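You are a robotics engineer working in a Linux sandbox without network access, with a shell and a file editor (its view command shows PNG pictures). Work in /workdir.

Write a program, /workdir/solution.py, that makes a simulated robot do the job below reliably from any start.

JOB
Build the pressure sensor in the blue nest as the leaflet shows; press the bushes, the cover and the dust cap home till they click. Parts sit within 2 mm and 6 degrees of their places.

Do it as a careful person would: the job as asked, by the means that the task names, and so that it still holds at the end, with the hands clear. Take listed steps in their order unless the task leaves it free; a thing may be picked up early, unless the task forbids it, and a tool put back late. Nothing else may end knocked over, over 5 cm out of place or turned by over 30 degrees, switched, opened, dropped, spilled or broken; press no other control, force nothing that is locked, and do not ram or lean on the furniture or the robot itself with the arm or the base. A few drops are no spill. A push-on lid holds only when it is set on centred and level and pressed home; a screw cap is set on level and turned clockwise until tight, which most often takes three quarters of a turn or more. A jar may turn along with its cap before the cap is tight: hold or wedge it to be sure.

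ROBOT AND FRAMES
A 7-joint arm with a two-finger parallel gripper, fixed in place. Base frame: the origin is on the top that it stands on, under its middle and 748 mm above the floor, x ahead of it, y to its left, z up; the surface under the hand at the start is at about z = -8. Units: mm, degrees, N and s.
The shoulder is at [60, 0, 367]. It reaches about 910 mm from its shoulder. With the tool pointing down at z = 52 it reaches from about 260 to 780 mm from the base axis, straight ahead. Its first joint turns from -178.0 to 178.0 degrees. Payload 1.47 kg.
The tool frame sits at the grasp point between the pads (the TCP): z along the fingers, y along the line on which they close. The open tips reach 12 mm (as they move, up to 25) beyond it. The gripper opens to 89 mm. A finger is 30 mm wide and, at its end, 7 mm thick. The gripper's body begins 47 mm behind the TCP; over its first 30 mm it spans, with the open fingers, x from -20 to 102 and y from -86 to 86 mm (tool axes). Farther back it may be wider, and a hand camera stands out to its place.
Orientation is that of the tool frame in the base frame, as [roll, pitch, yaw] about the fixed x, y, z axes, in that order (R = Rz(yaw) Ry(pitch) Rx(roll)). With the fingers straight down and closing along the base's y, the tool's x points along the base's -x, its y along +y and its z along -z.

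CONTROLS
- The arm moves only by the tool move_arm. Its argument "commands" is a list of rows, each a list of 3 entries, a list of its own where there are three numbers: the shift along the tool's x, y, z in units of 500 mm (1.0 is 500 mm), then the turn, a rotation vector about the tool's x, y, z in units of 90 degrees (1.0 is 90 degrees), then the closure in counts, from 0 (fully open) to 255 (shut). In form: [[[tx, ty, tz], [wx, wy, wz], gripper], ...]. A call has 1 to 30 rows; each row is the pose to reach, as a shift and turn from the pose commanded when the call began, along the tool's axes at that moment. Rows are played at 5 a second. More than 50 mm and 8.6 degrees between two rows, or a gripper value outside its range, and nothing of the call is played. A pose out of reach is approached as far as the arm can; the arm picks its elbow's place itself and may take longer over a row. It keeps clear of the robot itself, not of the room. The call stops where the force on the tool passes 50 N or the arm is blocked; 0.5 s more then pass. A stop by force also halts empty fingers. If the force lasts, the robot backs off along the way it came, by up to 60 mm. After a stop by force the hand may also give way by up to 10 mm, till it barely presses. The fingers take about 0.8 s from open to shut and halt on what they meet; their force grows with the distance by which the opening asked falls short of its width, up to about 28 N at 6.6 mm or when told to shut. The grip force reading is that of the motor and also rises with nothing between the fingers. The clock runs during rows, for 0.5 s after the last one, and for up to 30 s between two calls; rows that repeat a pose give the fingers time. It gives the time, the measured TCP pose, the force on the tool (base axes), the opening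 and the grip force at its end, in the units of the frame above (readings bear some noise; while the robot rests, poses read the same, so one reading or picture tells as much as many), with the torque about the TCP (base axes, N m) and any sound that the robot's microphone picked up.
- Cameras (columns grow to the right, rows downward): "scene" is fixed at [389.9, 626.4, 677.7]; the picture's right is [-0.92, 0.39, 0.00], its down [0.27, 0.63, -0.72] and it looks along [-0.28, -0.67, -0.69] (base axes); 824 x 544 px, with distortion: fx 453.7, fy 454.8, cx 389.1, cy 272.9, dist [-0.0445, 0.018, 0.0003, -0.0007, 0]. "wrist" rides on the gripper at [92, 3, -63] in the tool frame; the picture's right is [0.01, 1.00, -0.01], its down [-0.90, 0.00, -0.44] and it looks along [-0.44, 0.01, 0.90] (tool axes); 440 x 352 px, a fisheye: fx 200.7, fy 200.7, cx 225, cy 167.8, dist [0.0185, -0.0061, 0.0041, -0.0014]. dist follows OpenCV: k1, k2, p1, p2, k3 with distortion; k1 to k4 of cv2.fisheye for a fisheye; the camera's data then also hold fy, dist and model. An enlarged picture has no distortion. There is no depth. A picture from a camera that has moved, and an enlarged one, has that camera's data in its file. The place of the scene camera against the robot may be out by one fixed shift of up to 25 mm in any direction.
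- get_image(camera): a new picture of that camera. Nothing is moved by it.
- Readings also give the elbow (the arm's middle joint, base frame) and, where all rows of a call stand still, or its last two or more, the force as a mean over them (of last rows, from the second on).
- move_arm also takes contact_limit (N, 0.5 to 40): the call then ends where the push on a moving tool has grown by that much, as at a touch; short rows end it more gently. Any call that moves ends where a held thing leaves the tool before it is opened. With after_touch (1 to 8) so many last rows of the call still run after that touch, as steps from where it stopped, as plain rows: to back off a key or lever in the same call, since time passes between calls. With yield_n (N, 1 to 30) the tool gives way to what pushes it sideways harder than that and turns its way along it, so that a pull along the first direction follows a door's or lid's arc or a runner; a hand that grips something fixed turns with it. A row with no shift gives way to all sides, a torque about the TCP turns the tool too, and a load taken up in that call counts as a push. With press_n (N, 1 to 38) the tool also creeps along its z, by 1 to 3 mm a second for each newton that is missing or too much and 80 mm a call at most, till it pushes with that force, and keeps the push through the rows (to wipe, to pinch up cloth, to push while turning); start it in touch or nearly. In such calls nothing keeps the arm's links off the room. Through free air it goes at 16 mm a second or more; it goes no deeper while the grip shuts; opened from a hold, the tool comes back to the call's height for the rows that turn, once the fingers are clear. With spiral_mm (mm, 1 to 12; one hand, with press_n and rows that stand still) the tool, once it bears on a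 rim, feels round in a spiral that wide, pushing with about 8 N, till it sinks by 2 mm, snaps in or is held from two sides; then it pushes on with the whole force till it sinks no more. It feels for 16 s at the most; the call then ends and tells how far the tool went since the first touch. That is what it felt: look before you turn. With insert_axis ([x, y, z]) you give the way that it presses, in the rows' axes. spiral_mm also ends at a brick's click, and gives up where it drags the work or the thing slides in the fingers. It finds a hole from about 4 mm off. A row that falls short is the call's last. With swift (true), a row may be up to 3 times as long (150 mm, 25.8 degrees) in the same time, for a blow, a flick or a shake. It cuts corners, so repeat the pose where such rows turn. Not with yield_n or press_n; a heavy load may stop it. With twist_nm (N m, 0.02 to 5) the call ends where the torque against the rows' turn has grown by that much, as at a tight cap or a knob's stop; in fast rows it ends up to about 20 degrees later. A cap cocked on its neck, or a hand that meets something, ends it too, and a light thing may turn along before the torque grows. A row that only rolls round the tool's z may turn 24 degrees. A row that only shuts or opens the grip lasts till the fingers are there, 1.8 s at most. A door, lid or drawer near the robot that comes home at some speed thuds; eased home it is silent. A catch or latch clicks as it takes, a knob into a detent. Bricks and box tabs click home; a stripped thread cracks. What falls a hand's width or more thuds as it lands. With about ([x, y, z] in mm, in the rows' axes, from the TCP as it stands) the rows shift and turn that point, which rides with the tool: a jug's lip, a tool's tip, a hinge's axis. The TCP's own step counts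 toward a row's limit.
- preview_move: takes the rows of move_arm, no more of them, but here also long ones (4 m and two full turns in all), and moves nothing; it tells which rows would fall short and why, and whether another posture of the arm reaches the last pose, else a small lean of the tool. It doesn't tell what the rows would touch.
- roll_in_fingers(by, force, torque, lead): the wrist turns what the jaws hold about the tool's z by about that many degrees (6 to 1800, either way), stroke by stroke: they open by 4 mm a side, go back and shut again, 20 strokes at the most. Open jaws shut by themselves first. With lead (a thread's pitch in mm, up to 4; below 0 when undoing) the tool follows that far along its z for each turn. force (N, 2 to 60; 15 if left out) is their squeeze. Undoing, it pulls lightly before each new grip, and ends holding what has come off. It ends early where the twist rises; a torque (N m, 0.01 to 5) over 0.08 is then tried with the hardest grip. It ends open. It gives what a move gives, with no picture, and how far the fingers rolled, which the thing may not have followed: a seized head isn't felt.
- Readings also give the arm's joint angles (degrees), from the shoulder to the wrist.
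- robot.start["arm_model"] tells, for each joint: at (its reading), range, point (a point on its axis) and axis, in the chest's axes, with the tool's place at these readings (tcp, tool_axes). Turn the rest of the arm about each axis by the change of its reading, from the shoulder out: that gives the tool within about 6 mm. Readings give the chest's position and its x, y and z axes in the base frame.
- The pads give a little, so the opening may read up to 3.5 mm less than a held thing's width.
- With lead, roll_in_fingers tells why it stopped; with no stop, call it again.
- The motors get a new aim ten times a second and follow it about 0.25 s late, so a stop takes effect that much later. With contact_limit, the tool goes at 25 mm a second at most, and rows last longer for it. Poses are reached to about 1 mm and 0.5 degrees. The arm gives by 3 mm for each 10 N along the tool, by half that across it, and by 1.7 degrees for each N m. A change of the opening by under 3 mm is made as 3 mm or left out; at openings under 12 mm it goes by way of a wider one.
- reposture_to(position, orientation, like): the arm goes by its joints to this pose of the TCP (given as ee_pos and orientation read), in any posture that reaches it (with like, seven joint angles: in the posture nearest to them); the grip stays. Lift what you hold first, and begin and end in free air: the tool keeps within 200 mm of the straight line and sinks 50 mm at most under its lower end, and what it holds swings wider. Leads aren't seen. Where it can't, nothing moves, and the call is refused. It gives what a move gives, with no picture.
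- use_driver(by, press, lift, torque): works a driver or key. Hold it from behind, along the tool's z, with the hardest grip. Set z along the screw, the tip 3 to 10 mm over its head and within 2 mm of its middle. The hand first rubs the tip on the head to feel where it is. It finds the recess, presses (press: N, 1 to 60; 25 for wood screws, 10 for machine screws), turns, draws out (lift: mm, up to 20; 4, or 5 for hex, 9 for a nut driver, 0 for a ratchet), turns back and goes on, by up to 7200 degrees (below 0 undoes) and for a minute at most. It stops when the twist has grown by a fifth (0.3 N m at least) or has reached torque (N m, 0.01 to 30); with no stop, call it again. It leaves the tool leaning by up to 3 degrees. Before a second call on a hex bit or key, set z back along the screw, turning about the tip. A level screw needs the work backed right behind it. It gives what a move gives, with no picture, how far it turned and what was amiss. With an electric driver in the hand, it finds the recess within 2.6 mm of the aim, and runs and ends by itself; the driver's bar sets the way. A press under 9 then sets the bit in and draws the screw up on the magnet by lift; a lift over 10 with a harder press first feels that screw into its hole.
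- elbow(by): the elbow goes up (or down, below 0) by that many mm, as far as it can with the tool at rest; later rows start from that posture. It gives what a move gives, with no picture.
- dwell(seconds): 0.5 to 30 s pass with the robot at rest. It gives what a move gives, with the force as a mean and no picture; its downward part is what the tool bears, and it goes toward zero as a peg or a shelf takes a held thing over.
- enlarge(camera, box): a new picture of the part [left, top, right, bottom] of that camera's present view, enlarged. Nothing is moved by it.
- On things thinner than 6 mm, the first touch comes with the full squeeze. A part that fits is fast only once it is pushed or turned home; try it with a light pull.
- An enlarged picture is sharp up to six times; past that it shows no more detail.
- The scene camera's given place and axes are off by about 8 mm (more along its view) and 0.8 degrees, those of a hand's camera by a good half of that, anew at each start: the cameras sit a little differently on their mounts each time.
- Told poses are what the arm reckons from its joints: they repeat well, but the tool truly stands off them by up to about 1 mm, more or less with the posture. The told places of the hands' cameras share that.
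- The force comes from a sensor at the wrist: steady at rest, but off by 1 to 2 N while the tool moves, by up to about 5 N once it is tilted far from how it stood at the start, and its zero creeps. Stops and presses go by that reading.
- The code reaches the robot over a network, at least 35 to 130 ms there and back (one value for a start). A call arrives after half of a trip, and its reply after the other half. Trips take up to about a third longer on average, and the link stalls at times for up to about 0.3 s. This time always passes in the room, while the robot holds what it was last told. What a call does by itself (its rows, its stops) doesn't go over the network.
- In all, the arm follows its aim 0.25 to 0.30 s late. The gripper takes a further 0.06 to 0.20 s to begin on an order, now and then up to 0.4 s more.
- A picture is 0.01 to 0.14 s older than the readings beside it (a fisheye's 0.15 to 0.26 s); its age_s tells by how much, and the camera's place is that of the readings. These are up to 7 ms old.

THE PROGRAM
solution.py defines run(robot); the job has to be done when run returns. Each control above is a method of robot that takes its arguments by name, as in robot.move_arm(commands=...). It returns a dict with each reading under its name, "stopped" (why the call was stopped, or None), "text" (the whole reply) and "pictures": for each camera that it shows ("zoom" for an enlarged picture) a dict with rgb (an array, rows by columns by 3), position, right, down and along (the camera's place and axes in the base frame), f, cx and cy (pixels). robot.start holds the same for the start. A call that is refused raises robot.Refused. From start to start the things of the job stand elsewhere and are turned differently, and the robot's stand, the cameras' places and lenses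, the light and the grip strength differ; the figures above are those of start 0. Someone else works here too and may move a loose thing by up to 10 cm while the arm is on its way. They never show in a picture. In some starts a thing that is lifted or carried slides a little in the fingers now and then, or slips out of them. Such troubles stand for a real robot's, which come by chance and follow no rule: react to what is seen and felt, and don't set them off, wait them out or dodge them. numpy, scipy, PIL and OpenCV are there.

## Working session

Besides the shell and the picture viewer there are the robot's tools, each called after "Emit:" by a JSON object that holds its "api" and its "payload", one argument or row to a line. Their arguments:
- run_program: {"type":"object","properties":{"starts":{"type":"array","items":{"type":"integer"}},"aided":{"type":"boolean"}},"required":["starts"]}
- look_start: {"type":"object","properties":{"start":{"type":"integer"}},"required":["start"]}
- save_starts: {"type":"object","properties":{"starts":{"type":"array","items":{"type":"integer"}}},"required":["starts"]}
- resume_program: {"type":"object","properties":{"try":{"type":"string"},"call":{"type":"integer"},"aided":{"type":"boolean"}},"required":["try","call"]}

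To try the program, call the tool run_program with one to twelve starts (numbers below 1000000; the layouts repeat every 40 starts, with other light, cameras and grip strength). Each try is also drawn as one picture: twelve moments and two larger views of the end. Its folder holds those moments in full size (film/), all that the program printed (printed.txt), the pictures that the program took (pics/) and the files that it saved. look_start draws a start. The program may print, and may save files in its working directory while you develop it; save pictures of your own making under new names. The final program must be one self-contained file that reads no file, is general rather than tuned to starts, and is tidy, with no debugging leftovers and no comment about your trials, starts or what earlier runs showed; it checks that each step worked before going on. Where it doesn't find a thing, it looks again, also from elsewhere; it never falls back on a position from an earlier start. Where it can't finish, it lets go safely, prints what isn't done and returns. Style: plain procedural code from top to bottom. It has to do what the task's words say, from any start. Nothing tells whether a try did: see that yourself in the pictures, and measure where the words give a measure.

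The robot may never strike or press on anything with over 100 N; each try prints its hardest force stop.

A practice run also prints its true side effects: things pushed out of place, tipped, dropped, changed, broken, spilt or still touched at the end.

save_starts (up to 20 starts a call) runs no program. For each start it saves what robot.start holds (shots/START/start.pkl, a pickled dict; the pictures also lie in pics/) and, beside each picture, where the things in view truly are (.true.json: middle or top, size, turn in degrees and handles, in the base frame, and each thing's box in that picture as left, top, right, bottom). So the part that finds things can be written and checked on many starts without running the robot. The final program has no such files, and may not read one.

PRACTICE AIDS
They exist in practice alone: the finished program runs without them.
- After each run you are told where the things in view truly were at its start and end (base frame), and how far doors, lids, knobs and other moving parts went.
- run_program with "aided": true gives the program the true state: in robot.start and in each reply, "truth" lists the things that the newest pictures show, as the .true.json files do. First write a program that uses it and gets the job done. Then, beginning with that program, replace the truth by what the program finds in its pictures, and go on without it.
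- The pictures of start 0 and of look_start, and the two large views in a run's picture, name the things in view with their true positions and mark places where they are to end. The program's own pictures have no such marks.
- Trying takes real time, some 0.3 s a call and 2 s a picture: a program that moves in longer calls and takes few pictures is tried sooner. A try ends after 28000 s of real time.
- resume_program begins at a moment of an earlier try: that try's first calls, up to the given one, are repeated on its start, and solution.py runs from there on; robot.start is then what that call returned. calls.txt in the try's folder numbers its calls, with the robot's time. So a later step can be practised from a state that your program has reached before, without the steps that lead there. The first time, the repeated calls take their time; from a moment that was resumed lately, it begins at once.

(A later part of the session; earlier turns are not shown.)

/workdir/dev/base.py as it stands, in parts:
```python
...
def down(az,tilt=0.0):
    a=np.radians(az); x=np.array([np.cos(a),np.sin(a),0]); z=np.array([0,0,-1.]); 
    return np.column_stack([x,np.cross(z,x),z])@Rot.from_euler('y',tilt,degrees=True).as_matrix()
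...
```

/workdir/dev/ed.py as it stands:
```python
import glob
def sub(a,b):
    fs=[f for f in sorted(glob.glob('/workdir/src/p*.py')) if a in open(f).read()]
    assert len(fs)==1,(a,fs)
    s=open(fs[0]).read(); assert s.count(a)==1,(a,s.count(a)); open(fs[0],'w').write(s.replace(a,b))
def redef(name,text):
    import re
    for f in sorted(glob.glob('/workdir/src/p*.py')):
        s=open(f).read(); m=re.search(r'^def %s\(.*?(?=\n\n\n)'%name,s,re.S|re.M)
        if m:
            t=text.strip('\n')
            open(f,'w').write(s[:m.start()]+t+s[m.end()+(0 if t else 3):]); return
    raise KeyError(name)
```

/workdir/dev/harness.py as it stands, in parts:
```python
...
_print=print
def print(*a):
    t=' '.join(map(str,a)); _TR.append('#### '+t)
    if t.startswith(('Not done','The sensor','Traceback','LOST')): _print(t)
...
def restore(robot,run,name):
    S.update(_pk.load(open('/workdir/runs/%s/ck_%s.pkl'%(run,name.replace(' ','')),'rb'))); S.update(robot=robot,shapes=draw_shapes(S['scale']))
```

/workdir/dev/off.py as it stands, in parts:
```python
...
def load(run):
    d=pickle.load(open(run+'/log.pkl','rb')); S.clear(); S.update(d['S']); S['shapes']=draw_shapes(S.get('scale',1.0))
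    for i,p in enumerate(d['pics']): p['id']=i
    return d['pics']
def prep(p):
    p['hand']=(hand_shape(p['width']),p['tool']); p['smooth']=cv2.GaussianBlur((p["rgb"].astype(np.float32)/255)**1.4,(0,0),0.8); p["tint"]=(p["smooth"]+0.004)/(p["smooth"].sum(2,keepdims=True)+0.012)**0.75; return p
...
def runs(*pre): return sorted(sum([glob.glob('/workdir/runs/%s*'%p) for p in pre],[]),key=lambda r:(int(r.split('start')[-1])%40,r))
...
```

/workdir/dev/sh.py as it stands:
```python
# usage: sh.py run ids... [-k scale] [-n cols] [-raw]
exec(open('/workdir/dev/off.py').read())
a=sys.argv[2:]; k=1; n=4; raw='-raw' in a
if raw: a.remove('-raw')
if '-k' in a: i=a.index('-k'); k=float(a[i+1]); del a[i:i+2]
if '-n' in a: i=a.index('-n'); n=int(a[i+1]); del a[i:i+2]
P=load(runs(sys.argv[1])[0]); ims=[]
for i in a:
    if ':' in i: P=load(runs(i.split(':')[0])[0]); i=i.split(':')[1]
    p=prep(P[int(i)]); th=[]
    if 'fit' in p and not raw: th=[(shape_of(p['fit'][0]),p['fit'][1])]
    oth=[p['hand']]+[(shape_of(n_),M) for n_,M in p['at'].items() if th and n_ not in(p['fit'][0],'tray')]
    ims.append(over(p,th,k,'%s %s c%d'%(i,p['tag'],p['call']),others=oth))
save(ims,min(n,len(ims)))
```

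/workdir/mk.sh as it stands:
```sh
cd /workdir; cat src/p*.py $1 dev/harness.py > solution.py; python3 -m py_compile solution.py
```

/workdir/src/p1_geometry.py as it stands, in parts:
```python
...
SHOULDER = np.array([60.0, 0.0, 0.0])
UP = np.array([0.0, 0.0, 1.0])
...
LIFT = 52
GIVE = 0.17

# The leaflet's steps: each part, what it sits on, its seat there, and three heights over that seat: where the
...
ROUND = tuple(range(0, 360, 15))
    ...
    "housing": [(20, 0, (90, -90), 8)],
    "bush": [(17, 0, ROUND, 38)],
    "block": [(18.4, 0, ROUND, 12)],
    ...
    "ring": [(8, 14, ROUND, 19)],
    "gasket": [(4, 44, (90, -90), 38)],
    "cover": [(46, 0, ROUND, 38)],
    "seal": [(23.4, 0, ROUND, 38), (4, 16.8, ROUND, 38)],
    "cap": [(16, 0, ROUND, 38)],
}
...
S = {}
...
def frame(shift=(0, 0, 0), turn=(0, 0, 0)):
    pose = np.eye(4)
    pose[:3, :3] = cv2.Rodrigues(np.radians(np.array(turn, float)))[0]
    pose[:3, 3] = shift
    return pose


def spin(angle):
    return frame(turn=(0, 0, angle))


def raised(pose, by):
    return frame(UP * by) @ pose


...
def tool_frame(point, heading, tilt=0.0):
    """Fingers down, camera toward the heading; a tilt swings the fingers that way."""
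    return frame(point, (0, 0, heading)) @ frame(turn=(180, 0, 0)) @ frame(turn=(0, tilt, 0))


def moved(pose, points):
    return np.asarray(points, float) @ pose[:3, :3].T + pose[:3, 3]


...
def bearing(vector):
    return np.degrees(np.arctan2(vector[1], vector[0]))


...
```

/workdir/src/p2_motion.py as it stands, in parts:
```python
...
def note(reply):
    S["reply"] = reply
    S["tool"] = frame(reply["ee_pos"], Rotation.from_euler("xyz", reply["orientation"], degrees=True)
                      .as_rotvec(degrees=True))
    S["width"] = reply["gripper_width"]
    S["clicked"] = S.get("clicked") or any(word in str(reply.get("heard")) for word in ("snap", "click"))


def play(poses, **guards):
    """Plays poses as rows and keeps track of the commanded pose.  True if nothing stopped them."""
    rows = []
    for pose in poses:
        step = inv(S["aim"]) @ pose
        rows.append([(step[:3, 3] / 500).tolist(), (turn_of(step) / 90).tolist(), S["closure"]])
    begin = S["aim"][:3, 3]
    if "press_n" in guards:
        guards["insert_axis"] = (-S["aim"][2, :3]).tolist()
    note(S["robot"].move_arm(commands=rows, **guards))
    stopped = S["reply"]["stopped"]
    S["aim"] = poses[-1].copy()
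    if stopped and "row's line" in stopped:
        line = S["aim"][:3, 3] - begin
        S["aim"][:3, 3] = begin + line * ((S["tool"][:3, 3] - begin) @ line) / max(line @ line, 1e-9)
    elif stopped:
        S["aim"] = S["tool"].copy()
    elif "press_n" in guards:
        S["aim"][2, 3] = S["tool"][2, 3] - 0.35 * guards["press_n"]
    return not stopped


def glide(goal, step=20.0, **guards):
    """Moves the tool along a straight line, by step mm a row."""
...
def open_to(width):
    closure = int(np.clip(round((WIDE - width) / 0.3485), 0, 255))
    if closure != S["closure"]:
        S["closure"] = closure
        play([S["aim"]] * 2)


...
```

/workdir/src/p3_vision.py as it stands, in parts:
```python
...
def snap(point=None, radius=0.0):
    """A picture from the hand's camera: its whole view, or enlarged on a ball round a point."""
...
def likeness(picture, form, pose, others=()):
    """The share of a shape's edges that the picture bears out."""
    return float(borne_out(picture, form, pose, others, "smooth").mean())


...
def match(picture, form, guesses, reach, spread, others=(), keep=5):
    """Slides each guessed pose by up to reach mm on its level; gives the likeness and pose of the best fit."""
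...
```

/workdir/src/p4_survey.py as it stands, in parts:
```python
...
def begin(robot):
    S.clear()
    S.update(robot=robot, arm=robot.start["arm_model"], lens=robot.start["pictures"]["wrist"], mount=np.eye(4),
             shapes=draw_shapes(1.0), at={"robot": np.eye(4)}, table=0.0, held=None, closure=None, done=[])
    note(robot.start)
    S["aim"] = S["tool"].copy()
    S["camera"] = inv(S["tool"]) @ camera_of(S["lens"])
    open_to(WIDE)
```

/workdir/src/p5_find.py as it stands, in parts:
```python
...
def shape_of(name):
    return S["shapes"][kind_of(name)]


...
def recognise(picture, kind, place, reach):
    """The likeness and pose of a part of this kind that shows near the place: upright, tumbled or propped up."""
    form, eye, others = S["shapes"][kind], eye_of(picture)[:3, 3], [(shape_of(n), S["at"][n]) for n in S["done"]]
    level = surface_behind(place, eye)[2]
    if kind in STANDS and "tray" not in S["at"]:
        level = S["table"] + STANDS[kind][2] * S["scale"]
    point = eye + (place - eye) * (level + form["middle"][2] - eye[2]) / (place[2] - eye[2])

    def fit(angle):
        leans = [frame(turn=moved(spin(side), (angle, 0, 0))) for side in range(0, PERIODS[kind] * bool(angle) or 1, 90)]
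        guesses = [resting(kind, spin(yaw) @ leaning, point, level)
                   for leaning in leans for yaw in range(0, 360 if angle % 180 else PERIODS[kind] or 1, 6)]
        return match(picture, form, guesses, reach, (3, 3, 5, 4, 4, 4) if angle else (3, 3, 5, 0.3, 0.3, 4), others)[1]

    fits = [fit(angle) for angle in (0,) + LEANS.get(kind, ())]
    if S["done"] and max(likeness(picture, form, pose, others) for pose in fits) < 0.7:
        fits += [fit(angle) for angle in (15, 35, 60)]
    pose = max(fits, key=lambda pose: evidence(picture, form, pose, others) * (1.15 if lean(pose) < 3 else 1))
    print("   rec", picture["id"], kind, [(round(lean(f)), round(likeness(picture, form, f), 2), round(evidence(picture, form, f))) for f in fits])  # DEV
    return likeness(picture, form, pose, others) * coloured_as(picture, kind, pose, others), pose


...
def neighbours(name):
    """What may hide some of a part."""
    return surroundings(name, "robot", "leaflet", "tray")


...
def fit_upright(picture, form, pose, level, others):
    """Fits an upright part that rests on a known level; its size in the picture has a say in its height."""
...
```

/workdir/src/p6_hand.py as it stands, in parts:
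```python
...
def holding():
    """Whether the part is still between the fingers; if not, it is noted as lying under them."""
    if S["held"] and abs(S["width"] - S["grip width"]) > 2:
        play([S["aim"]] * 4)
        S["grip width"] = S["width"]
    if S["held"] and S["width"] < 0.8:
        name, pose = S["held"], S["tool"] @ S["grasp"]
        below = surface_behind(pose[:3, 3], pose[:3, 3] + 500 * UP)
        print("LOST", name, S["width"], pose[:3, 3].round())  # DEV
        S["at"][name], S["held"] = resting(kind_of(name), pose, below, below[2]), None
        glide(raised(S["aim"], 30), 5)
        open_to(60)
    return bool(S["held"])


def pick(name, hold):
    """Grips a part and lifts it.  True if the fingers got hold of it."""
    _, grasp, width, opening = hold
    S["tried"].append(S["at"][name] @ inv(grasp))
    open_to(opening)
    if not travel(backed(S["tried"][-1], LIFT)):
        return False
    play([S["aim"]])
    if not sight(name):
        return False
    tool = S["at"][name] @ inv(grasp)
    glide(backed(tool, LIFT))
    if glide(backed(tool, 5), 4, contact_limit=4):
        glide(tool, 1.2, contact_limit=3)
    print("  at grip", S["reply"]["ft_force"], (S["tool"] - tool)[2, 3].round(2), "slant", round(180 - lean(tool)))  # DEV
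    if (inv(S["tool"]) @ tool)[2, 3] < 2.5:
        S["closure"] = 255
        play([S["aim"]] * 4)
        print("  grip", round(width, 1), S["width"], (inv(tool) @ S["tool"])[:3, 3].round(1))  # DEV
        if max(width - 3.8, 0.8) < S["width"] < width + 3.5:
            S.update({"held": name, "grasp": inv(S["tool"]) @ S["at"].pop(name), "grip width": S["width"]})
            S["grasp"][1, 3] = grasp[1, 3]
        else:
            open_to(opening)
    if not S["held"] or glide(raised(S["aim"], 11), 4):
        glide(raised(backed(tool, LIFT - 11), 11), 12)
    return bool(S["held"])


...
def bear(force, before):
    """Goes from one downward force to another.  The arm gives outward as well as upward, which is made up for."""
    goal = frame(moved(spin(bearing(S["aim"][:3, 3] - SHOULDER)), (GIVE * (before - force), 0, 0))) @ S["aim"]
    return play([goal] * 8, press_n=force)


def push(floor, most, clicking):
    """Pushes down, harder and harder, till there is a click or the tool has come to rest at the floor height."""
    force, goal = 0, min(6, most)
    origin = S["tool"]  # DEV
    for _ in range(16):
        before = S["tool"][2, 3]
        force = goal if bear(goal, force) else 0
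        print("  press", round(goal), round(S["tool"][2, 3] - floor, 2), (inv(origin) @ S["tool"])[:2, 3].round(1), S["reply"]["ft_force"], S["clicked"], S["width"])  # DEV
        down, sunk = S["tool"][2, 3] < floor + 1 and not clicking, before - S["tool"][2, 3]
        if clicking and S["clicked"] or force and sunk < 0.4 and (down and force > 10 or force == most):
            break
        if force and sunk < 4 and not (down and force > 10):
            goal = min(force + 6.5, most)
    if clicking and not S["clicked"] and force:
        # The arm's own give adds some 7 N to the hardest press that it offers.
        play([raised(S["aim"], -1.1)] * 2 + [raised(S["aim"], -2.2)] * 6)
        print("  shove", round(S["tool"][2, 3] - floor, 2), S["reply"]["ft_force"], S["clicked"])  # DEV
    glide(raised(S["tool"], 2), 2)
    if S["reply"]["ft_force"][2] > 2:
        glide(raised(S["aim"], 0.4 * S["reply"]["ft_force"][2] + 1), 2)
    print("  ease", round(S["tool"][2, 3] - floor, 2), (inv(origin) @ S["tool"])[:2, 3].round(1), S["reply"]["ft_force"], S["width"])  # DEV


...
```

View /workdir/view/s.png

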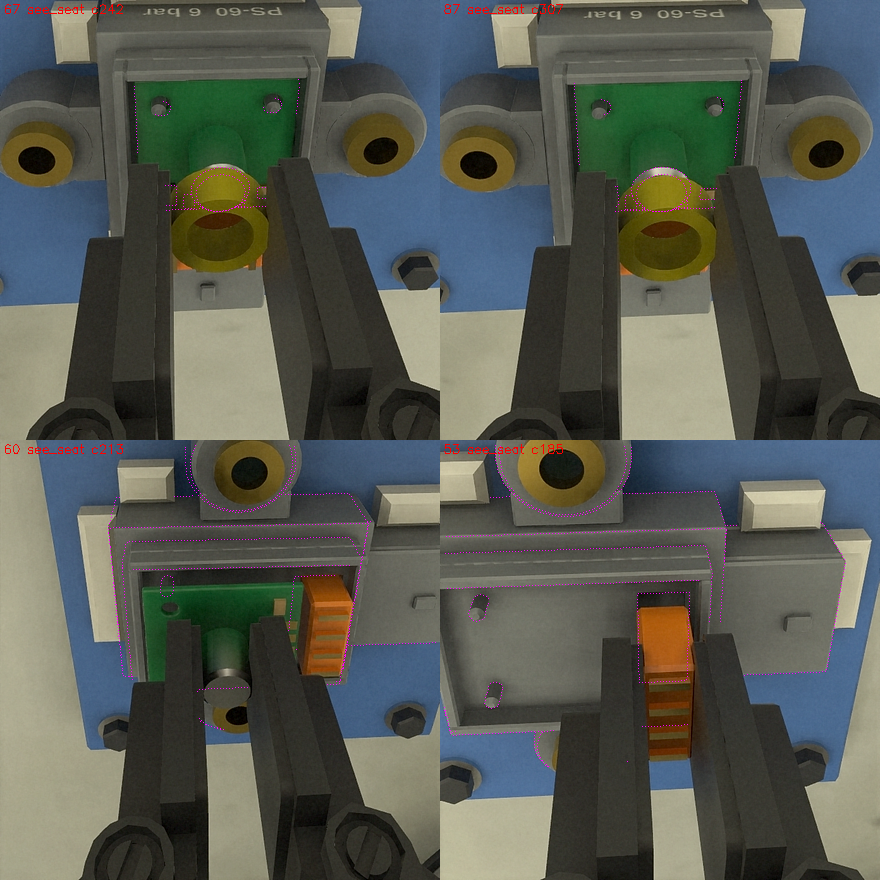

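```bash
cd /workdir && cat > dev/f1.py <<'E'
def run(robot):
    restore(robot,'032_start99','bush 2'); note(robot.start); S['closure']=255
    S['aim']=S['tool'].copy()
    _print(robot.start['text'][:600])
    bear(6,0)
    _print(S['reply']['text'][:900])
    bear(6,6)
    _print(S['reply']['text'][:400])
E
sh mk.sh dev/f1.py
```

```text
(no output)
```

Emit:
{"api": "resume_program", "payload": {
  "try": "032_start99",
  "call": 158
}}

```text
start 99: the program ran to its end; ended at 217 s after 2 calls; force stops 0; side effects: ws bush0 is still touched; picture: runs/033_start99/film.png
truly, at the start (base frame, mm): open housing middle [235.0, 102.0, 10.0], turned -20.0 degrees; contact block middle [425.0, -40.0, 7.0], turned 25.0 degrees; circuit board middle [504.0, -157.0, 13.0], turned -31.0 degrees; gel ring middle [480.0, -251.0, 17.0], turned -36.0 degrees; cover gasket middle [589.0, -241.0, 15.0], turned -39.0 degrees; stem seal middle [521.0, -281.0, 15.0], turned -46.0 degrees; stem cover middle [167.0, 279.0, 21.0], turned 80.0 degrees; flanged bush middle [392.0, 37.0, 6.0], turned -150.0 degrees; flanged bush middle [624.0, -391.0, 6.0], turned -167.0 degrees; dust cap middle [698.0, -217.0, 6.0], turned 109.0 degrees; leaflet middle [507.0, 172.0, 130.0], turned -47.0 degrees
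truly, at the end (base frame, mm): open housing middle [303.0, -51.0, 23.0], turned -49.0 degrees; contact block middle [425.0, -40.0, 7.0], turned 25.0 degrees; circuit board middle [504.0, -157.0, 13.0], turned -31.0 degrees; gel ring middle [480.0, -251.0, 17.0], turned -36.0 degrees; cover gasket middle [589.0, -241.0, 15.0], turned -39.0 degrees; stem seal middle [521.0, -281.0, 15.0], turned -46.0 degrees; stem cover middle [167.0, 279.0, 21.0], turned 80.0 degrees; flanged bush middle [286.0, -12.0, 21.0], turned 160.0 degrees; flanged bush middle [340.0, -73.0, 20.0], turned 169.0 degrees; dust cap middle [698.0, -217.0, 6.0], turned 109.0 degrees; leaflet middle [507.0, 172.0, 130.0], turned -47.0 degrees; kitting board middle [503.0, -215.0, 7.0], turned -36.0 degrees
t: 212.7
ee_pos: [287.2, -12.4, 54.1]
orientation: [-179.9, -0.1, 11.5]
ft_force: [0.6, -0.3, 0.2]
torque: [0.04, 0.1, -0.01]
gripper_width: 0.0
gripper_force: 21.4
joint angles: [-4.4, 9.2, 2.4, 175.0, 3.7, -4.2, -17.3]
elbow: [158.2, -5.0, 648.0]
joints allow a turn about the tool's z of: [250.0, -220.0]
chest position: [-0.1, 0.1, 367.0]
chest axes: [[1.0, 0.0, 0.0], [0.0, 1.0, 0.0], [0.0, 0.0, 1.0]]
stopped in row 5: the force on the tool changed by as much as was asked; the commanded pose now lies on the row's line, as far along as the tool got
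t: 215.0
ee_pos: [287.2, -12.3, 54.0]
orientation: [180.0, -0.3, 11.4]
ft_force: [1.1, -0.9, 3.4]
mean force: [0.57, -0.71, 5.5]
torque: [0.03, 0.04, -0.02]
gripper_width: 0.0
gripper_force: 22.7
joint angles: [-4.4, 9.3, 2.4, 175.1, 3.8, -4.6, -17.2]
elbow: [159.1, -5.0, 647.8]
joints allow a turn about the tool's z of: [250.0, -220.0]
chest position: [-0.1, 0.1, 367.0]
chest axes: [[1.0, 0.0, 0.0], [0.0, 1.0, 0.0], [0.0, 0.0, 1.0]]
t: 217.2
ee_pos: [287.2, -12.4, 54.0]
orientation: [180.0, -0.3, 11.4]
ft_force: [0.6, -0.8, 6.5]
mean force: [0.57, -0.82, 6.12]
torque: [0.02, 0.05, -0.01]
gripper_width: 0.0
gripper_force: 21.6
joint angles: [-4.4, 9.3, 2.4, 175.1, 3.7, -4.6, -17.2]
elbow: [159.1, -5.0, 647.8]
joints allow a turn about the tool's z of: [250.0, -220.0]
chest position: [-0.1, 0.1, 367.0]
chest axes: [[1.0, 0.0, 0
real 7 cpu 0
```

```bash
cd /workdir && grep -h "passed its limit" runs/0*/trace.txt | grep -v '^####' | cut -c1-330 | sed 's/(the readings.*//' ; echo; grep -h "press_n" runs/0[012]*/trace.txt runs/03[01]*/trace.txt | wc -l;  grep -h "press_n" runs/032*/trace.txt | wc -l; cat > dev/f1.py <<'E'
def run(robot):
    restore(robot,'032_start99','bush 2'); note(robot.start); S['closure']=255
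    S['aim']=S['tool'].copy()
    top=tool_frame(S['tool'][:3,3]+3.4*UP,11.4)
    for i in range(14):
        glide(top,2)
        glide(raised(top,-7),1.2,contact_limit=3)
        z=S['tool'][2,3]
        bear(6,0)
        _print(z,S['reply']['ee_pos'],S['reply']['ft_force'],S['reply'].get('mean force'),S['reply']['stopped'],S['clicked'])
        glide(raised(S['tool'],2),2)
E
sh mk.sh dev/f1.py
```

```text
148 175.7 mov [336.1, 230.3, 45.5] [180.0, -10.5, -2.0] F[-0.8, -0.4, 2.8] w23.2 g27.9 j[52, 24, -18, 150, -60, -1, 98]  stopped in row 1: the force on the tool passed its limit at 50 N 
411 570.1 mov [391.8, 98.9, 24.9] [180.0, 0.0, 15.2] F[-0.4, -0.9, 0.8] w11.2 g28.0 j[16, 25, 0, 151, -1, 3, 2]  stopped in row 1: the force on the tool passed its limit at 50 N 
523 751.1 mov [392.1, 99.8, 25.0] [-179.8, -0.2, 135.4] F[0.0, -0.2, 0.7] w11.2 g28.3 j[16, 25, 0, 151, -2, 4, -117]  stopped in row 1: the force on the tool passed its limit at 50 N 
667 990.5 mov [390.7, 101.2, 24.4] [-179.8, 0.0, -74.8] F[-0.3, -0.3, 0.6] w19.9 g0.0 j[17, 26, 0, 152, 1, 3, 91]  stopped in row 1: the force on the tool passed its limit at 50 N 
664 933.0 mov [609.8, 133.6, 17.9] [179.9, 0.0, -14.9] F[0.8, 0.9, 0.8] w19.7 g0.0 j[14, 48, 0, 102, 0, 30, 28]  stopped in row 1: the force on the tool passed its limit at 50 N 
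159 218.1 mov [285.8, -12.1, 53.3] [-180.0, 0.0, 11.4] F[1.2, -0.1, 1.5] w0.0 g21.0 j[-3, 9, 0, 175, 1, -4, -15] {'press_n': 6, 'insert_axis': [-0.0, -1.2246467991473532e-16, 1.0]} stopped in row 8: the force on the tool passed its limit at 70 N 

461
112
```

Emit:
{"api": "resume_program", "payload": {
  "try": "032_start99",
  "call": 158
}}

```text
start 99: the program ran to its end; ended at 306 s after 56 calls; force stops 0; side effects: none; picture: runs/034_start99/film.png
truly, at the start (base frame, mm): open housing middle [235.0, 102.0, 10.0], turned -20.0 degrees; contact block middle [425.0, -40.0, 7.0], turned 25.0 degrees; circuit board middle [504.0, -157.0, 13.0], turned -31.0 degrees; gel ring middle [480.0, -251.0, 17.0], turned -36.0 degrees; cover gasket middle [589.0, -241.0, 15.0], turned -39.0 degrees; stem seal middle [521.0, -281.0, 15.0], turned -46.0 degrees; stem cover middle [167.0, 279.0, 21.0], turned 80.0 degrees; flanged bush middle [392.0, 37.0, 6.0], turned -150.0 degrees; flanged bush middle [624.0, -391.0, 6.0], turned -167.0 degrees; dust cap middle [698.0, -217.0, 6.0], turned 109.0 degrees; leaflet middle [507.0, 172.0, 130.0], turned -47.0 degrees
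truly, at the end (base frame, mm): open housing middle [303.0, -51.0, 23.0], turned -49.0 degrees; contact block middle [425.0, -40.0, 7.0], turned 25.0 degrees; circuit board middle [504.0, -157.0, 13.0], turned -31.0 degrees; gel ring middle [480.0, -251.0, 17.0], turned -36.0 degrees; cover gasket middle [589.0, -241.0, 15.0], turned -39.0 degrees; stem seal middle [521.0, -281.0, 15.0], turned -46.0 degrees; stem cover middle [167.0, 279.0, 21.0], turned 80.0 degrees; flanged bush middle [286.0, -12.0, 20.0], turned 158.0 degrees; flanged bush middle [339.0, -73.0, 20.0], turned 169.0 degrees; dust cap middle [698.0, -217.0, 6.0], turned 109.0 degrees; leaflet middle [507.0, 172.0, 130.0], turned -47.0 degrees; kitting board middle [503.0, -215.0, 7.0], turned -36.0 degrees
53.9 [287.3, -12.4, 53.7] [0.4, -0.6, 6.5] [0.41, -0.65, 6.01] None True
54.2 [285.9, -12.2, 52.8] [0.6, -0.4, 1.6] [-0.15, -0.37, 5.75] None True
53.2 [287.5, -12.2, 52.8] [0.0, -0.5, 7.0] [0.09, -0.55, 6.35] None True
52.7 [287.2, -12.4, 52.6] [0.4, -0.5, 6.3] [0.32, -0.5, 6.45] None True
52.9 [287.2, -12.4, 52.8] [0.4, -0.6, 6.1] [0.35, -0.55, 6.52] None True
52.9 [286.8, -12.5, 52.8] [-0.1, -0.8, 6.0] [0.04, -0.82, 6.59] None True
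52.9 [287.3, -12.6, 52.8] [0.5, -0.7, 6.2] [0.39, -0.73, 6.3] None True
52.8 [287.3, -12.6, 52.7] [0.6, -0.7, 6.6] [0.45, -0.66, 6.46] None True
52.8 [287.2, -12.9, 52.7] [0.4, -0.9, 6.0] [0.41, -0.82, 6.06] None True
52.6 [286.8, -12.7, 52.7] [0.1, -0.8, 6.0] [0.14, -0.82, 6.47] None True
52.8 [287.1, -12.8, 52.7] [0.2, -0.9, 6.2] [0.24, -0.86, 6.21] None True
52.8 [287.4, -12.9, 52.7] [0.7, -0.8, 6.3] [0.81, -0.84, 6.25] None True
53.1 [287.2, -13.0, 52.7] [0.7, -0.8, 6.1] [0.53, -0.84, 6.66] None True
52.7 [287.3, -12.1, 52.6] [0.7, -1.1, 5.7] [0.34, -1.11, 6.8] None True
real 108 cpu 0
```

```bash
cd /workdir && head -12 runs/034_start99/trace.txt | cut -c1-330; grep -h "press 6 .*True" runs/0*/trace.txt | head -20; grep -h -B1 "^####   press .*True" runs/032*/trace.txt | grep "press .*True"
```

```text
1 214.0 mov [287.5, -12.4, 56.9] [-179.9, -0.1, 11.4] F[0.4, 0.0, 0.0] w0.0 g21.0 j[-4, 8, 2, 175, 4, -3, -17]   
2 215.6 mov [287.3, -12.4, 53.9] [-179.9, -0.1, 11.4] F[0.1, -0.2, 0.2] w0.0 g21.7 j[-4, 9, 2, 175, 4, -4, -17] {'contact_limit': 3} stopped in row 4: the force on the tool changed by as much as was asked; the commanded pose now lies on the ro 
3 217.8 mov [287.3, -12.4, 53.7] [-180.0, -0.3, 11.4] F[0.4, -0.6, 6.5] w0.0 g22.5 j[-4, 9, 2, 175, 4, -5, -17] {'press_n': 6, 'insert_axis': [3.0525855626031558e-19, -1.2142205388119714e-16, 1.0]}  
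4 219.3 mov [286.8, -12.4, 55.8] [-179.9, -0.2, 11.4] F[0.2, 0.0, 0.0] w0.0 g21.1 j[-4, 8, 2, 175, 4, -4, -17]   
5 220.3 mov [286.7, -12.3, 57.6] [-179.9, -0.1, 11.4] F[0.4, 0.1, 0.0] w0.0 g20.9 j[-4, 8, 2, 175, 4, -3, -17]   
6 221.9 mov [287.0, -12.5, 54.2] [-179.9, -0.1, 11.4] F[0.4, -0.2, 0.0] w0.0 g20.7 j[-4, 9, 2, 175, 4, -4, -17] {'contact_limit': 3} stopped in row 5: the force on the tool changed by as much as was asked; the commanded pose now lies on the ro 
7 224.1 mov [285.9, -12.2, 52.8] [-179.9, -0.1, 11.5] F[0.6, -0.4, 1.6] w0.0 g22.0 j[-4, 10, 2, 175, 4, -5, -17] {'press_n': 6, 'insert_axis': [8.112878837714172e-19, -1.2194437554698323e-16, 0.9999999999999999]}  snap
####    ! 7 [285.9, -12.2, 52.8] None snap
8 225.5 mov [285.3, -12.3, 56.7] [-179.9, -0.1, 11.4] F[0.1, 0.0, -0.3] w0.0 g21.2 j[-4, 8, 2, 176, 4, -4, -17]   
9 226.7 mov [286.4, -12.1, 59.2] [-179.9, -0.1, 11.4] F[0.1, -0.1, -0.3] w0.0 g20.5 j[-4, 7, 2, 176, 4, -3, -17]   
10 228.7 mov [287.6, -12.2, 53.2] [-179.9, -0.1, 11.4] F[0.1, -0.2, 0.1] w0.0 g21.5 j[-4, 10, 2, 175, 4, -5, -17] {'contact_limit': 3}  
11 230.9 mov [287.5, -12.2, 52.8] [180.0, -0.3, 11.4] F[0.0, -0.5, 7.0] w0.0 g22.1 j[-4, 10, 2, 175, 4, -5, -17] {'press_n': 6, 'insert_axis': [7.623495902700423e-19, -1.2036058585378716e-16, 0.9999999999999999]}  
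####   press 6 3.17 [0.5 0.1] [-0.2, -0.2, 6.8] True 0.0
####   press 6 20.43 [-0.  -0.1] [-1.0, 0.2, 6.7] True 16.7
####   press 6 2.17 [-0.1  0.1] [-0.6, 0.7, 4.3] True 0.0
####   press 6 20.13 [0.1 0.1] [-0.4, -0.1, 4.7] True 16.7
####   press 6 6.87 [-0.  -0.1] [-0.2, -1.6, 7.1] True 0.0
####   press 6 25.22 [ 0.1 -0. ] [0.4, -1.0, 4.9] True 17.2
####   press 6 0.57 [-1.5 -0.6] [1.2, -0.1, 1.5] True 0.0
####   press 12 0.04 [0.1 0.1] [-1.6, -2.0, 11.9] True 0.0
####   press 12 0.04 [-0.4 -0.2] [0.1, -2.9, 13.5] True 0.0
####   press 26 0.04 [-0.3 -0.2] [-2.8, -6.5, 24.7] True 0.0
####   press 32 -0.02 [ 0.3 -0.1] [-3.0, -5.1, 32.4] True 0.0
####   press 26 0.08 [ 0.  -0.2] [-2.3, -5.2, 25.0] True 0.0
####   press 19 0.16 [-0.3  0.1] [-2.4, -3.7, 18.4] True 0.0
####   press 26 0.18 [-0.2 -0. ] [-2.9, -4.9, 24.5] True 0.0
####   press 26 -0.34 [-0.1 -0.6] [-1.8, -3.7, 23.9] True 0.0
####   press 38 -0.14 [0.  0.1] [-4.0, -8.2, 37.6] True 0.0
####   press 26 0.08 [-0.4  0.1] [-2.0, -5.4, 26.0] True 0.0
####   press 32 0.08 [-0.3 -0.3] [-5.4, -2.7, 30.9] True 0.0
####   press 32 -0.12 [-0.1 -0. ] [-3.6, -3.3, 31.9] True 0.0
####   press 12 0.17 [-0.1 -0.2] [-1.7, -1.5, 12.7] True 0.0
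####   press 32 -0.03 [-0.2 -0. ] [-3.3, -0.8, 33.3] True 0.0
####   press 6 0.57 [-1.5 -0.6] [1.2, -0.1, 1.5] True 0.0
####   press 26 -0.03 [-0.1 -0.1] [-2.5, -0.5, 25.0] True 0.0
```

```bash
cd /workdir && cat > dev/f1.py <<'E'
def run(robot):
    restore(robot,'032_start100','seal'); note(robot.start); S['closure']=255
    S['aim']=S['tool'].copy()
    P=moved(S['tool'],(0,0,22))
    S['closure']=152
    snap(P,26)
    for w in (26,22,18,0):
        open_to(w); _print(w,S['width'],S['reply']['gripper_force'],S['reply']['ee_pos'],S['reply']['ft_force'],S['reply']['stopped'])
        if w<25: snap(P,26)
    glide(raised(S['aim'],15),4); _print(S['width'],S['reply']['stopped'])
    snap(P+15*UP,26)
E
sh mk.sh dev/f1.py
```

```text
(no output)
```

Emit:
{"api": "resume_program", "payload": {
  "try": "032_start100",
  "call": 406
}}

```text
start 100: the program ran to its end; ended at 584 s after 10 calls; force stops 1, the hardest at 50 N; side effects: ws ring is still touched; picture: runs/035_start100/film.png
truly, at the start (base frame, mm): open housing middle [166.0, 763.0, 10.0], turned -94.0 degrees; contact block middle [116.0, 303.0, 15.0], turned 15.0 degrees; circuit board middle [217.0, 340.0, 13.0], turned -79.0 degrees; gel ring middle [168.0, 201.0, 17.0], turned -67.0 degrees; cover gasket middle [267.0, 162.0, 15.0], turned 114.0 degrees; stem seal middle [188.0, 154.0, 15.0], turned -67.0 degrees; stem cover middle [336.0, 565.0, 21.0], turned -75.0 degrees; flanged bush middle [125.0, 622.0, 6.0], turned -50.0 degrees; flanged bush middle [444.0, 323.0, 6.0], turned 111.0 degrees; dust cap middle [60.0, 232.0, 6.0], turned -98.0 degrees
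truly, at the end (base frame, mm): open housing middle [200.0, 510.0, 22.0], turned -86.0 degrees; cover gasket middle [214.0, 512.0, 28.0], turned 94.0 degrees; stem seal middle [344.0, 219.0, 14.0], turned 179.0 degrees; stem cover middle [213.0, 511.0, 54.0], turned -86.0 degrees; flanged bush middle [210.0, 552.0, 20.0], turned -46.0 degrees; flanged bush middle [216.0, 471.0, 20.0], turned 162.0 degrees; dust cap middle [60.0, 232.0, 6.0], turned -98.0 degrees; kitting board middle [208.0, 220.0, 7.0], turned -67.0 degrees; leaflet middle [536.0, 587.0, 130.0], turned -72.0 degrees
26 26.0 0.1 [344.0, 219.0, 22.5] [0.1, -0.4, 2.2] None
22 22.4 0.5 [344.0, 218.9, 22.6] [-0.1, -0.9, 3.0] stopped in row 2: the force on the tool passed its limit at 50 N (the readings are from after the stop); the commanded pose is now the measured one
18 16.8 2.1 [344.0, 218.7, 22.7] [0.2, -0.7, 0.6] None
0 11.2 27.9 [344.0, 219.0, 23.3] [-0.1, -0.7, 2.3] None
11.2 None
real 10 cpu 0
```

```bash
cd /workdir && python3 dev/sh.py 035_start100 0 1 2 3 4 -n 3 -raw -k 0.8
```

```text
(no output)
```

View /workdir/view/s.png

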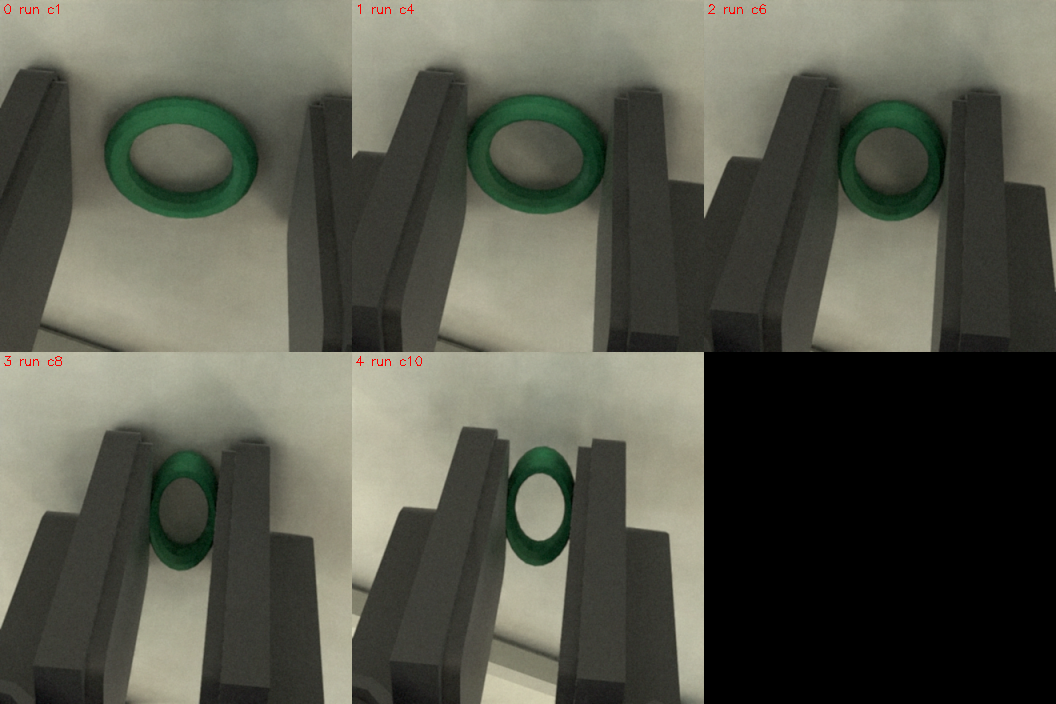

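```bash
cd /workdir && cat > /tmp/e.py <<'E'
exec(open('/workdir/dev/ed.py').read())
redef('bear','')
redef('push','''
def push(floor, most, clicking):
    """Pushes down, harder and harder, till there is a click or the tool bears firmly at the floor height."""
    outward = moved(spin(bearing(S["aim"][:3, 3] - SHOULDER)), (1, 0, 0))
    start, force = S["aim"].copy(), 0.0
    origin = S["tool"]  # DEV
    for _ in range(26):
        more = min(most - force, 6.3)
        if more < 2.5 or (S["clicked"] if clicking else force > 14 and S["tool"][2, 3] < floor + 1):
            break
        start[2, 3] = S["aim"][2, 3] - GIVE_UP * more
        play([frame(-GIVE_OUT * (force + more) * outward) @ start] * 3)
        force = S["reply"]["ft_force"][2]
        print("  press", round(S["tool"][2, 3] - floor, 2), (inv(origin) @ S["tool"])[:2, 3].round(1), S["reply"]["ft_force"], S["clicked"], S["width"])  # DEV
        if "limit" in str(S["reply"]["stopped"]):
            break
    glide(raised(S["tool"], 2), 2)
    if S["reply"]["ft_force"][2] > 2:
        glide(raised(S["aim"], GIVE_UP * S["reply"]["ft_force"][2] + 1), 2)
    print("  ease", round(S["tool"][2, 3] - floor, 2), (inv(origin) @ S["tool"])[:2, 3].round(1), S["reply"]["ft_force"], S["width"])  # DEV
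''')
sub('GIVE = 0.17\n','''# How far the arm gives, upward and away from its shoulder, for each newton that it pushes down.
GIVE_UP, GIVE_OUT = 0.35, 0.19
''')
sub('S["tool"][2, 3] - 0.35 * guards','S["tool"][2, 3] - GIVE_UP * guards')
sub('"bush": [(17, 0, ROUND, 38)]','"bush": [(17, 0, ROUND, 45)]')
sub('"cover": [(46, 0, ROUND, 38)]','"cover": [(46, 0, ROUND, 45)]')
sub('"cap": [(16, 0, ROUND, 38)]','"cap": [(16, 0, ROUND, 45)]')
sub('(90, -90), 38)]','(90, -90), 42)]')
sub('[(23.4, 0, ROUND, 38), (4, 16.8, ROUND, 38)]','[(23.4, 0, ROUND, 42), (4, 16.8, ROUND, 42)]')
sub('''        glide(tool, 1.2, contact_limit=3)
    print("  at grip"''','''        if not glide(tool, 1.2, contact_limit=3):
            glide(raised(S["aim"], 0.8))
    print("  at grip"''')
sub('''    if (inv(S["tool"]) @ tool)[2, 3] < 2.5:''','''    if (inv(S["tool"]) @ tool)[2, 3] < 3:''')
sub('''        if max(width - 3.8, 0.8) < S["width"] < width + 3.5:''','''        if name in ("ring", "seal") and 0.3 * width < S["width"] < width - 3:
            # A rubber ring that gives is held just tightly enough, so that it stays round.
            open_to(width - 2)
            print("  soft", S["width"], S["reply"]["gripper_force"])  # DEV
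        if max(width - 3.8, 0.8) < S["width"] < width + 3.5:''')
sub('''    if S["held"] and abs(S["width"] - S["grip width"]) > 2:
''','''    if S["held"] and (abs(S["width"] - S["grip width"]) > 2 or "left the tool" in str(S["reply"]["stopped"])):
        S["closure"] = 255
''')
sub('''if S["done"] and max(likeness''','''if (S["done"] or S["tried"]) and max(likeness''')
sub('closure=None, done=[])','closure=None, done=[], tried=[])')
E
python3 /tmp/e.py; cat > /tmp/q.py <<'E'
exec(open('/workdir/dev/off.py').read())
import collections
for r in runs('032')+runs('029'):
    P=load(r); out=[]
    for p in P:
        if p['tag']!='see_seat' or 'fit' not in p: continue
        prep(p); S.update(at=dict(p['at']),held=p['held'],grasp=p['grasp'],tool=p['tool'])
        parent=p['fit'][0]
        if parent=='board': parent='housing'
        form,pose=shape_of(parent),S['at'][parent]
        others=neighbours(parent)+([(shape_of(p['held']),p['tool']@p['grasp'])] if p['held'] else [])
        a=fit_upright(p,form,pose,pose[2,3],others)
        b=match(p,form,[pose],4,(1,1,0.3,0.01,0.01,1),others)[1]
        c=fit_upright(p,form,b,pose[2,3],others)
        d=[(p['tool'][:3,:3].T@(x-a)[:3,3])[:2] for x in (b,c)]
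        if max(map(norm,d))>0.45: print(r[-12:],p['id'],parent,p['held'],d[0].round(1),d[1].round(1),[round(likeness(p,form,x,others),2) for x in (a,b,c)],[round(x[2,3]-pose[2,3],2) for x in (a,b,c)])
E
python3 /tmp/q.py
```

```text
/032_start99 48 housing None [1.1 1.2] [1.1 1.2] [0.75, 0.64, 0.65] [np.float64(-0.05), np.float64(-0.22), np.float64(-0.31)]
/032_start99 60 housing board [0.3 1.5] [0.2 1.5] [0.54, 0.7, 0.7] [np.float64(-0.28), np.float64(0.28), np.float64(0.16)]
/032_start99 96 housing None [-1.1  1.2] [-1.1  1.3] [0.54, 0.69, 0.69] [np.float64(0.2), np.float64(-0.21), np.float64(-0.14)]
032_start100 52 housing None [-1.3  0.4] [-1.3  0.5] [0.48, 0.74, 0.74] [np.float64(0.12), np.float64(0.1), np.float64(0.07)]
032_start100 66 housing board [-0.1  0.8] [-0.  0.] [0.65, 0.51, 0.65] [np.float64(-0.03), np.float64(-0.2), np.float64(-0.03)]
032_start100 90 housing cover [-4.9  4.4] [-5.1  4.5] [0.56, 0.26, 0.26] [np.float64(0.06), np.float64(-0.0), np.float64(-0.0)]
032_start105 48 housing None [ 1.3 -0.7] [ 1.3 -0.6] [0.79, 0.51, 0.47] [np.float64(-0.02), np.float64(0.01), np.float64(0.01)]
032_start106 53 housing None [ 1.4 -0.6] [ 1.4 -0.5] [0.77, 0.47, 0.47] [np.float64(0.11), np.float64(0.21), np.float64(0.16)]
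032_start106 91 housing None [0.7 0.5] [-0.  0.] [0.57, 0.53, 0.56] [np.float64(-0.14), np.float64(0.38), np.float64(-0.1)]
032_start112 38 housing None [1.6 0.9] [1.9 1.2] [0.76, 0.4, 0.41] [np.float64(-0.15), np.float64(-0.19), np.float64(-0.23)]
032_start112 40 housing None [1.9 1.2] [1.9 1.2] [0.72, 0.39, 0.39] [np.float64(-0.12), np.float64(-0.17), np.float64(-0.12)]
032_start112 82 housing None [-1.   1.3] [-1.   1.3] [0.57, 0.74, 0.76] [np.float64(0.12), np.float64(-0.38), np.float64(-0.27)]
/029_start83 43 housing None [1.3 1.4] [1.7 1.5] [0.67, 0.34, 0.39] [np.float64(0.06), np.float64(-0.27), np.float64(-0.35)]
/029_start83 45 housing None [1.5 1.1] [1.7 1.6] [0.7, 0.3, 0.38] [np.float64(0.06), np.float64(0.02), np.float64(-0.35)]
/029_start83 108 housing cover [-2.5 -2.5] [-2.5 -2.3] [0.62, 0.37, 0.28] [np.float64(0.29), np.float64(-0.02), np.float64(-0.35)]
/029_start84 80 housing None [-1.6 -0.1] [-1.   0.5] [0.79, 0.43, 0.52] [np.float64(-0.1), np.float64(0.12), np.float64(0.35)]
/029_start84 88 housing cover [-0.  0.] [-0.5  0.3] [0.73, 0.73, 0.75] [np.float64(0.17), np.float64(0.04), np.float64(0.35)]
/029_start84 111 cover None [ 0.8 -0.1] [-0.  0.] [0.83, 0.59, 0.83] [np.float64(-0.18), np.float64(0.41), np.float64(-0.17)]
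/029_start84 123 cover None [ 1.  -0.2] [ 0.8 -0.1] [0.84, 0.57, 0.55] [np.float64(-0.2), np.float64(0.53), np.float64(0.35)]
/029_start85 41 housing None [1.9 0.8] [2.  0.8] [0.78, 0.48, 0.48] [np.float64(0.16), np.float64(0.0), np.float64(0.02)]
/029_start85 43 housing None [1.7 0.7] [1.7 0.8] [0.78, 0.47, 0.48] [np.float64(0.19), np.float64(-0.07), np.float64(-0.05)]
/029_start85 48 housing bush 2 [ 1.5 -0. ] [ 1.6 -0. ] [0.76, 0.6, 0.6] [np.float64(-0.06), np.float64(-0.11), np.float64(-0.06)]
/029_start85 64 housing board [-0.   0.7] [-0.3  0.7] [0.47, 0.65, 0.67] [np.float64(0.35), np.float64(-0.0), np.float64(0.03)]
/029_start87 43 housing bush 2 [ 1.5 -0. ] [ 1.6 -0. ] [0.85, 0.66, 0.67] [np.float64(-0.08), np.float64(-0.16), np.float64(-0.08)]
/029_start89 37 housing None [1.5 1.3] [1.5 1.3] [0.64, 0.36, 0.37] [np.float64(0.11), np.float64(-0.22), np.float64(-0.27)]
/029_start89 39 housing None [1.4 1.2] [1.4 1.3] [0.66, 0.4, 0.4] [np.float64(0.09), np.float64(-0.34), np.float64(-0.33)]
/029_start89 46 housing None [1.  1.2] [1.  1.2] [0.71, 0.53, 0.54] [np.float64(-0.08), np.float64(-0.1), np.float64(-0.12)]
/029_start89 48 housing None [1.  1.2] [1.  1.2] [0.68, 0.55, 0.55] [np.float64(-0.01), np.float64(-0.06), np.float64(-0.08)]
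/029_start89 76 housing None [-1.   0.9] [-1.   0.9] [0.46, 0.62, 0.64] [np.float64(0.35), np.float64(-0.31), np.float64(-0.2)]
/029_start89 84 housing cover [-0.5 -0. ] [-0.4 -0.2] [0.28, 0.38, 0.38] [np.float64(0.12), np.float64(-0.02), np.float64(0.06)]
/029_start89 91 cover seal [-0.6 -0.2] [-0.6 -0.2] [0.63, 0.69, 0.69] [np.float64(0.35), np.float64(0.03), np.float64(0.01)]
/029_start89 93 cover None [ 0.9 -0.3] [-0. -0.] [0.77, 0.44, 0.77] [np.float64(0.35), np.float64(0.59), np.float64(0.35)]
/029_start89 94 cover None [-1.  -0.9] [-1.1 -0.8] [0.41, 0.63, 0.63] [np.float64(0.28), np.float64(-0.09), np.float64(-0.1)]
/029_start89 104 cover cap [-0.7 -0.3] [-0.7 -0.3] [0.67, 0.78, 0.77] [np.float64(0.35), np.float64(-0.2), np.float64(-0.15)]
/029_start90 52 housing block [ 2.3 -0. ] [ 2.1 -0. ] [0.67, 0.32, 0.35] [np.float64(-0.08), np.float64(-0.06), np.float64(-0.35)]
/029_start90 59 housing board [-0.1  1.1] [0.3 0.8] [0.7, 0.53, 0.57] [np.float64(-0.09), np.float64(-0.3), np.float64(0.34)]
/029_start90 75 housing None [-0.9  0.8] [-0.9  0.8] [0.54, 0.67, 0.69] [np.float64(0.23), np.float64(-0.08), np.float64(-0.05)]
```

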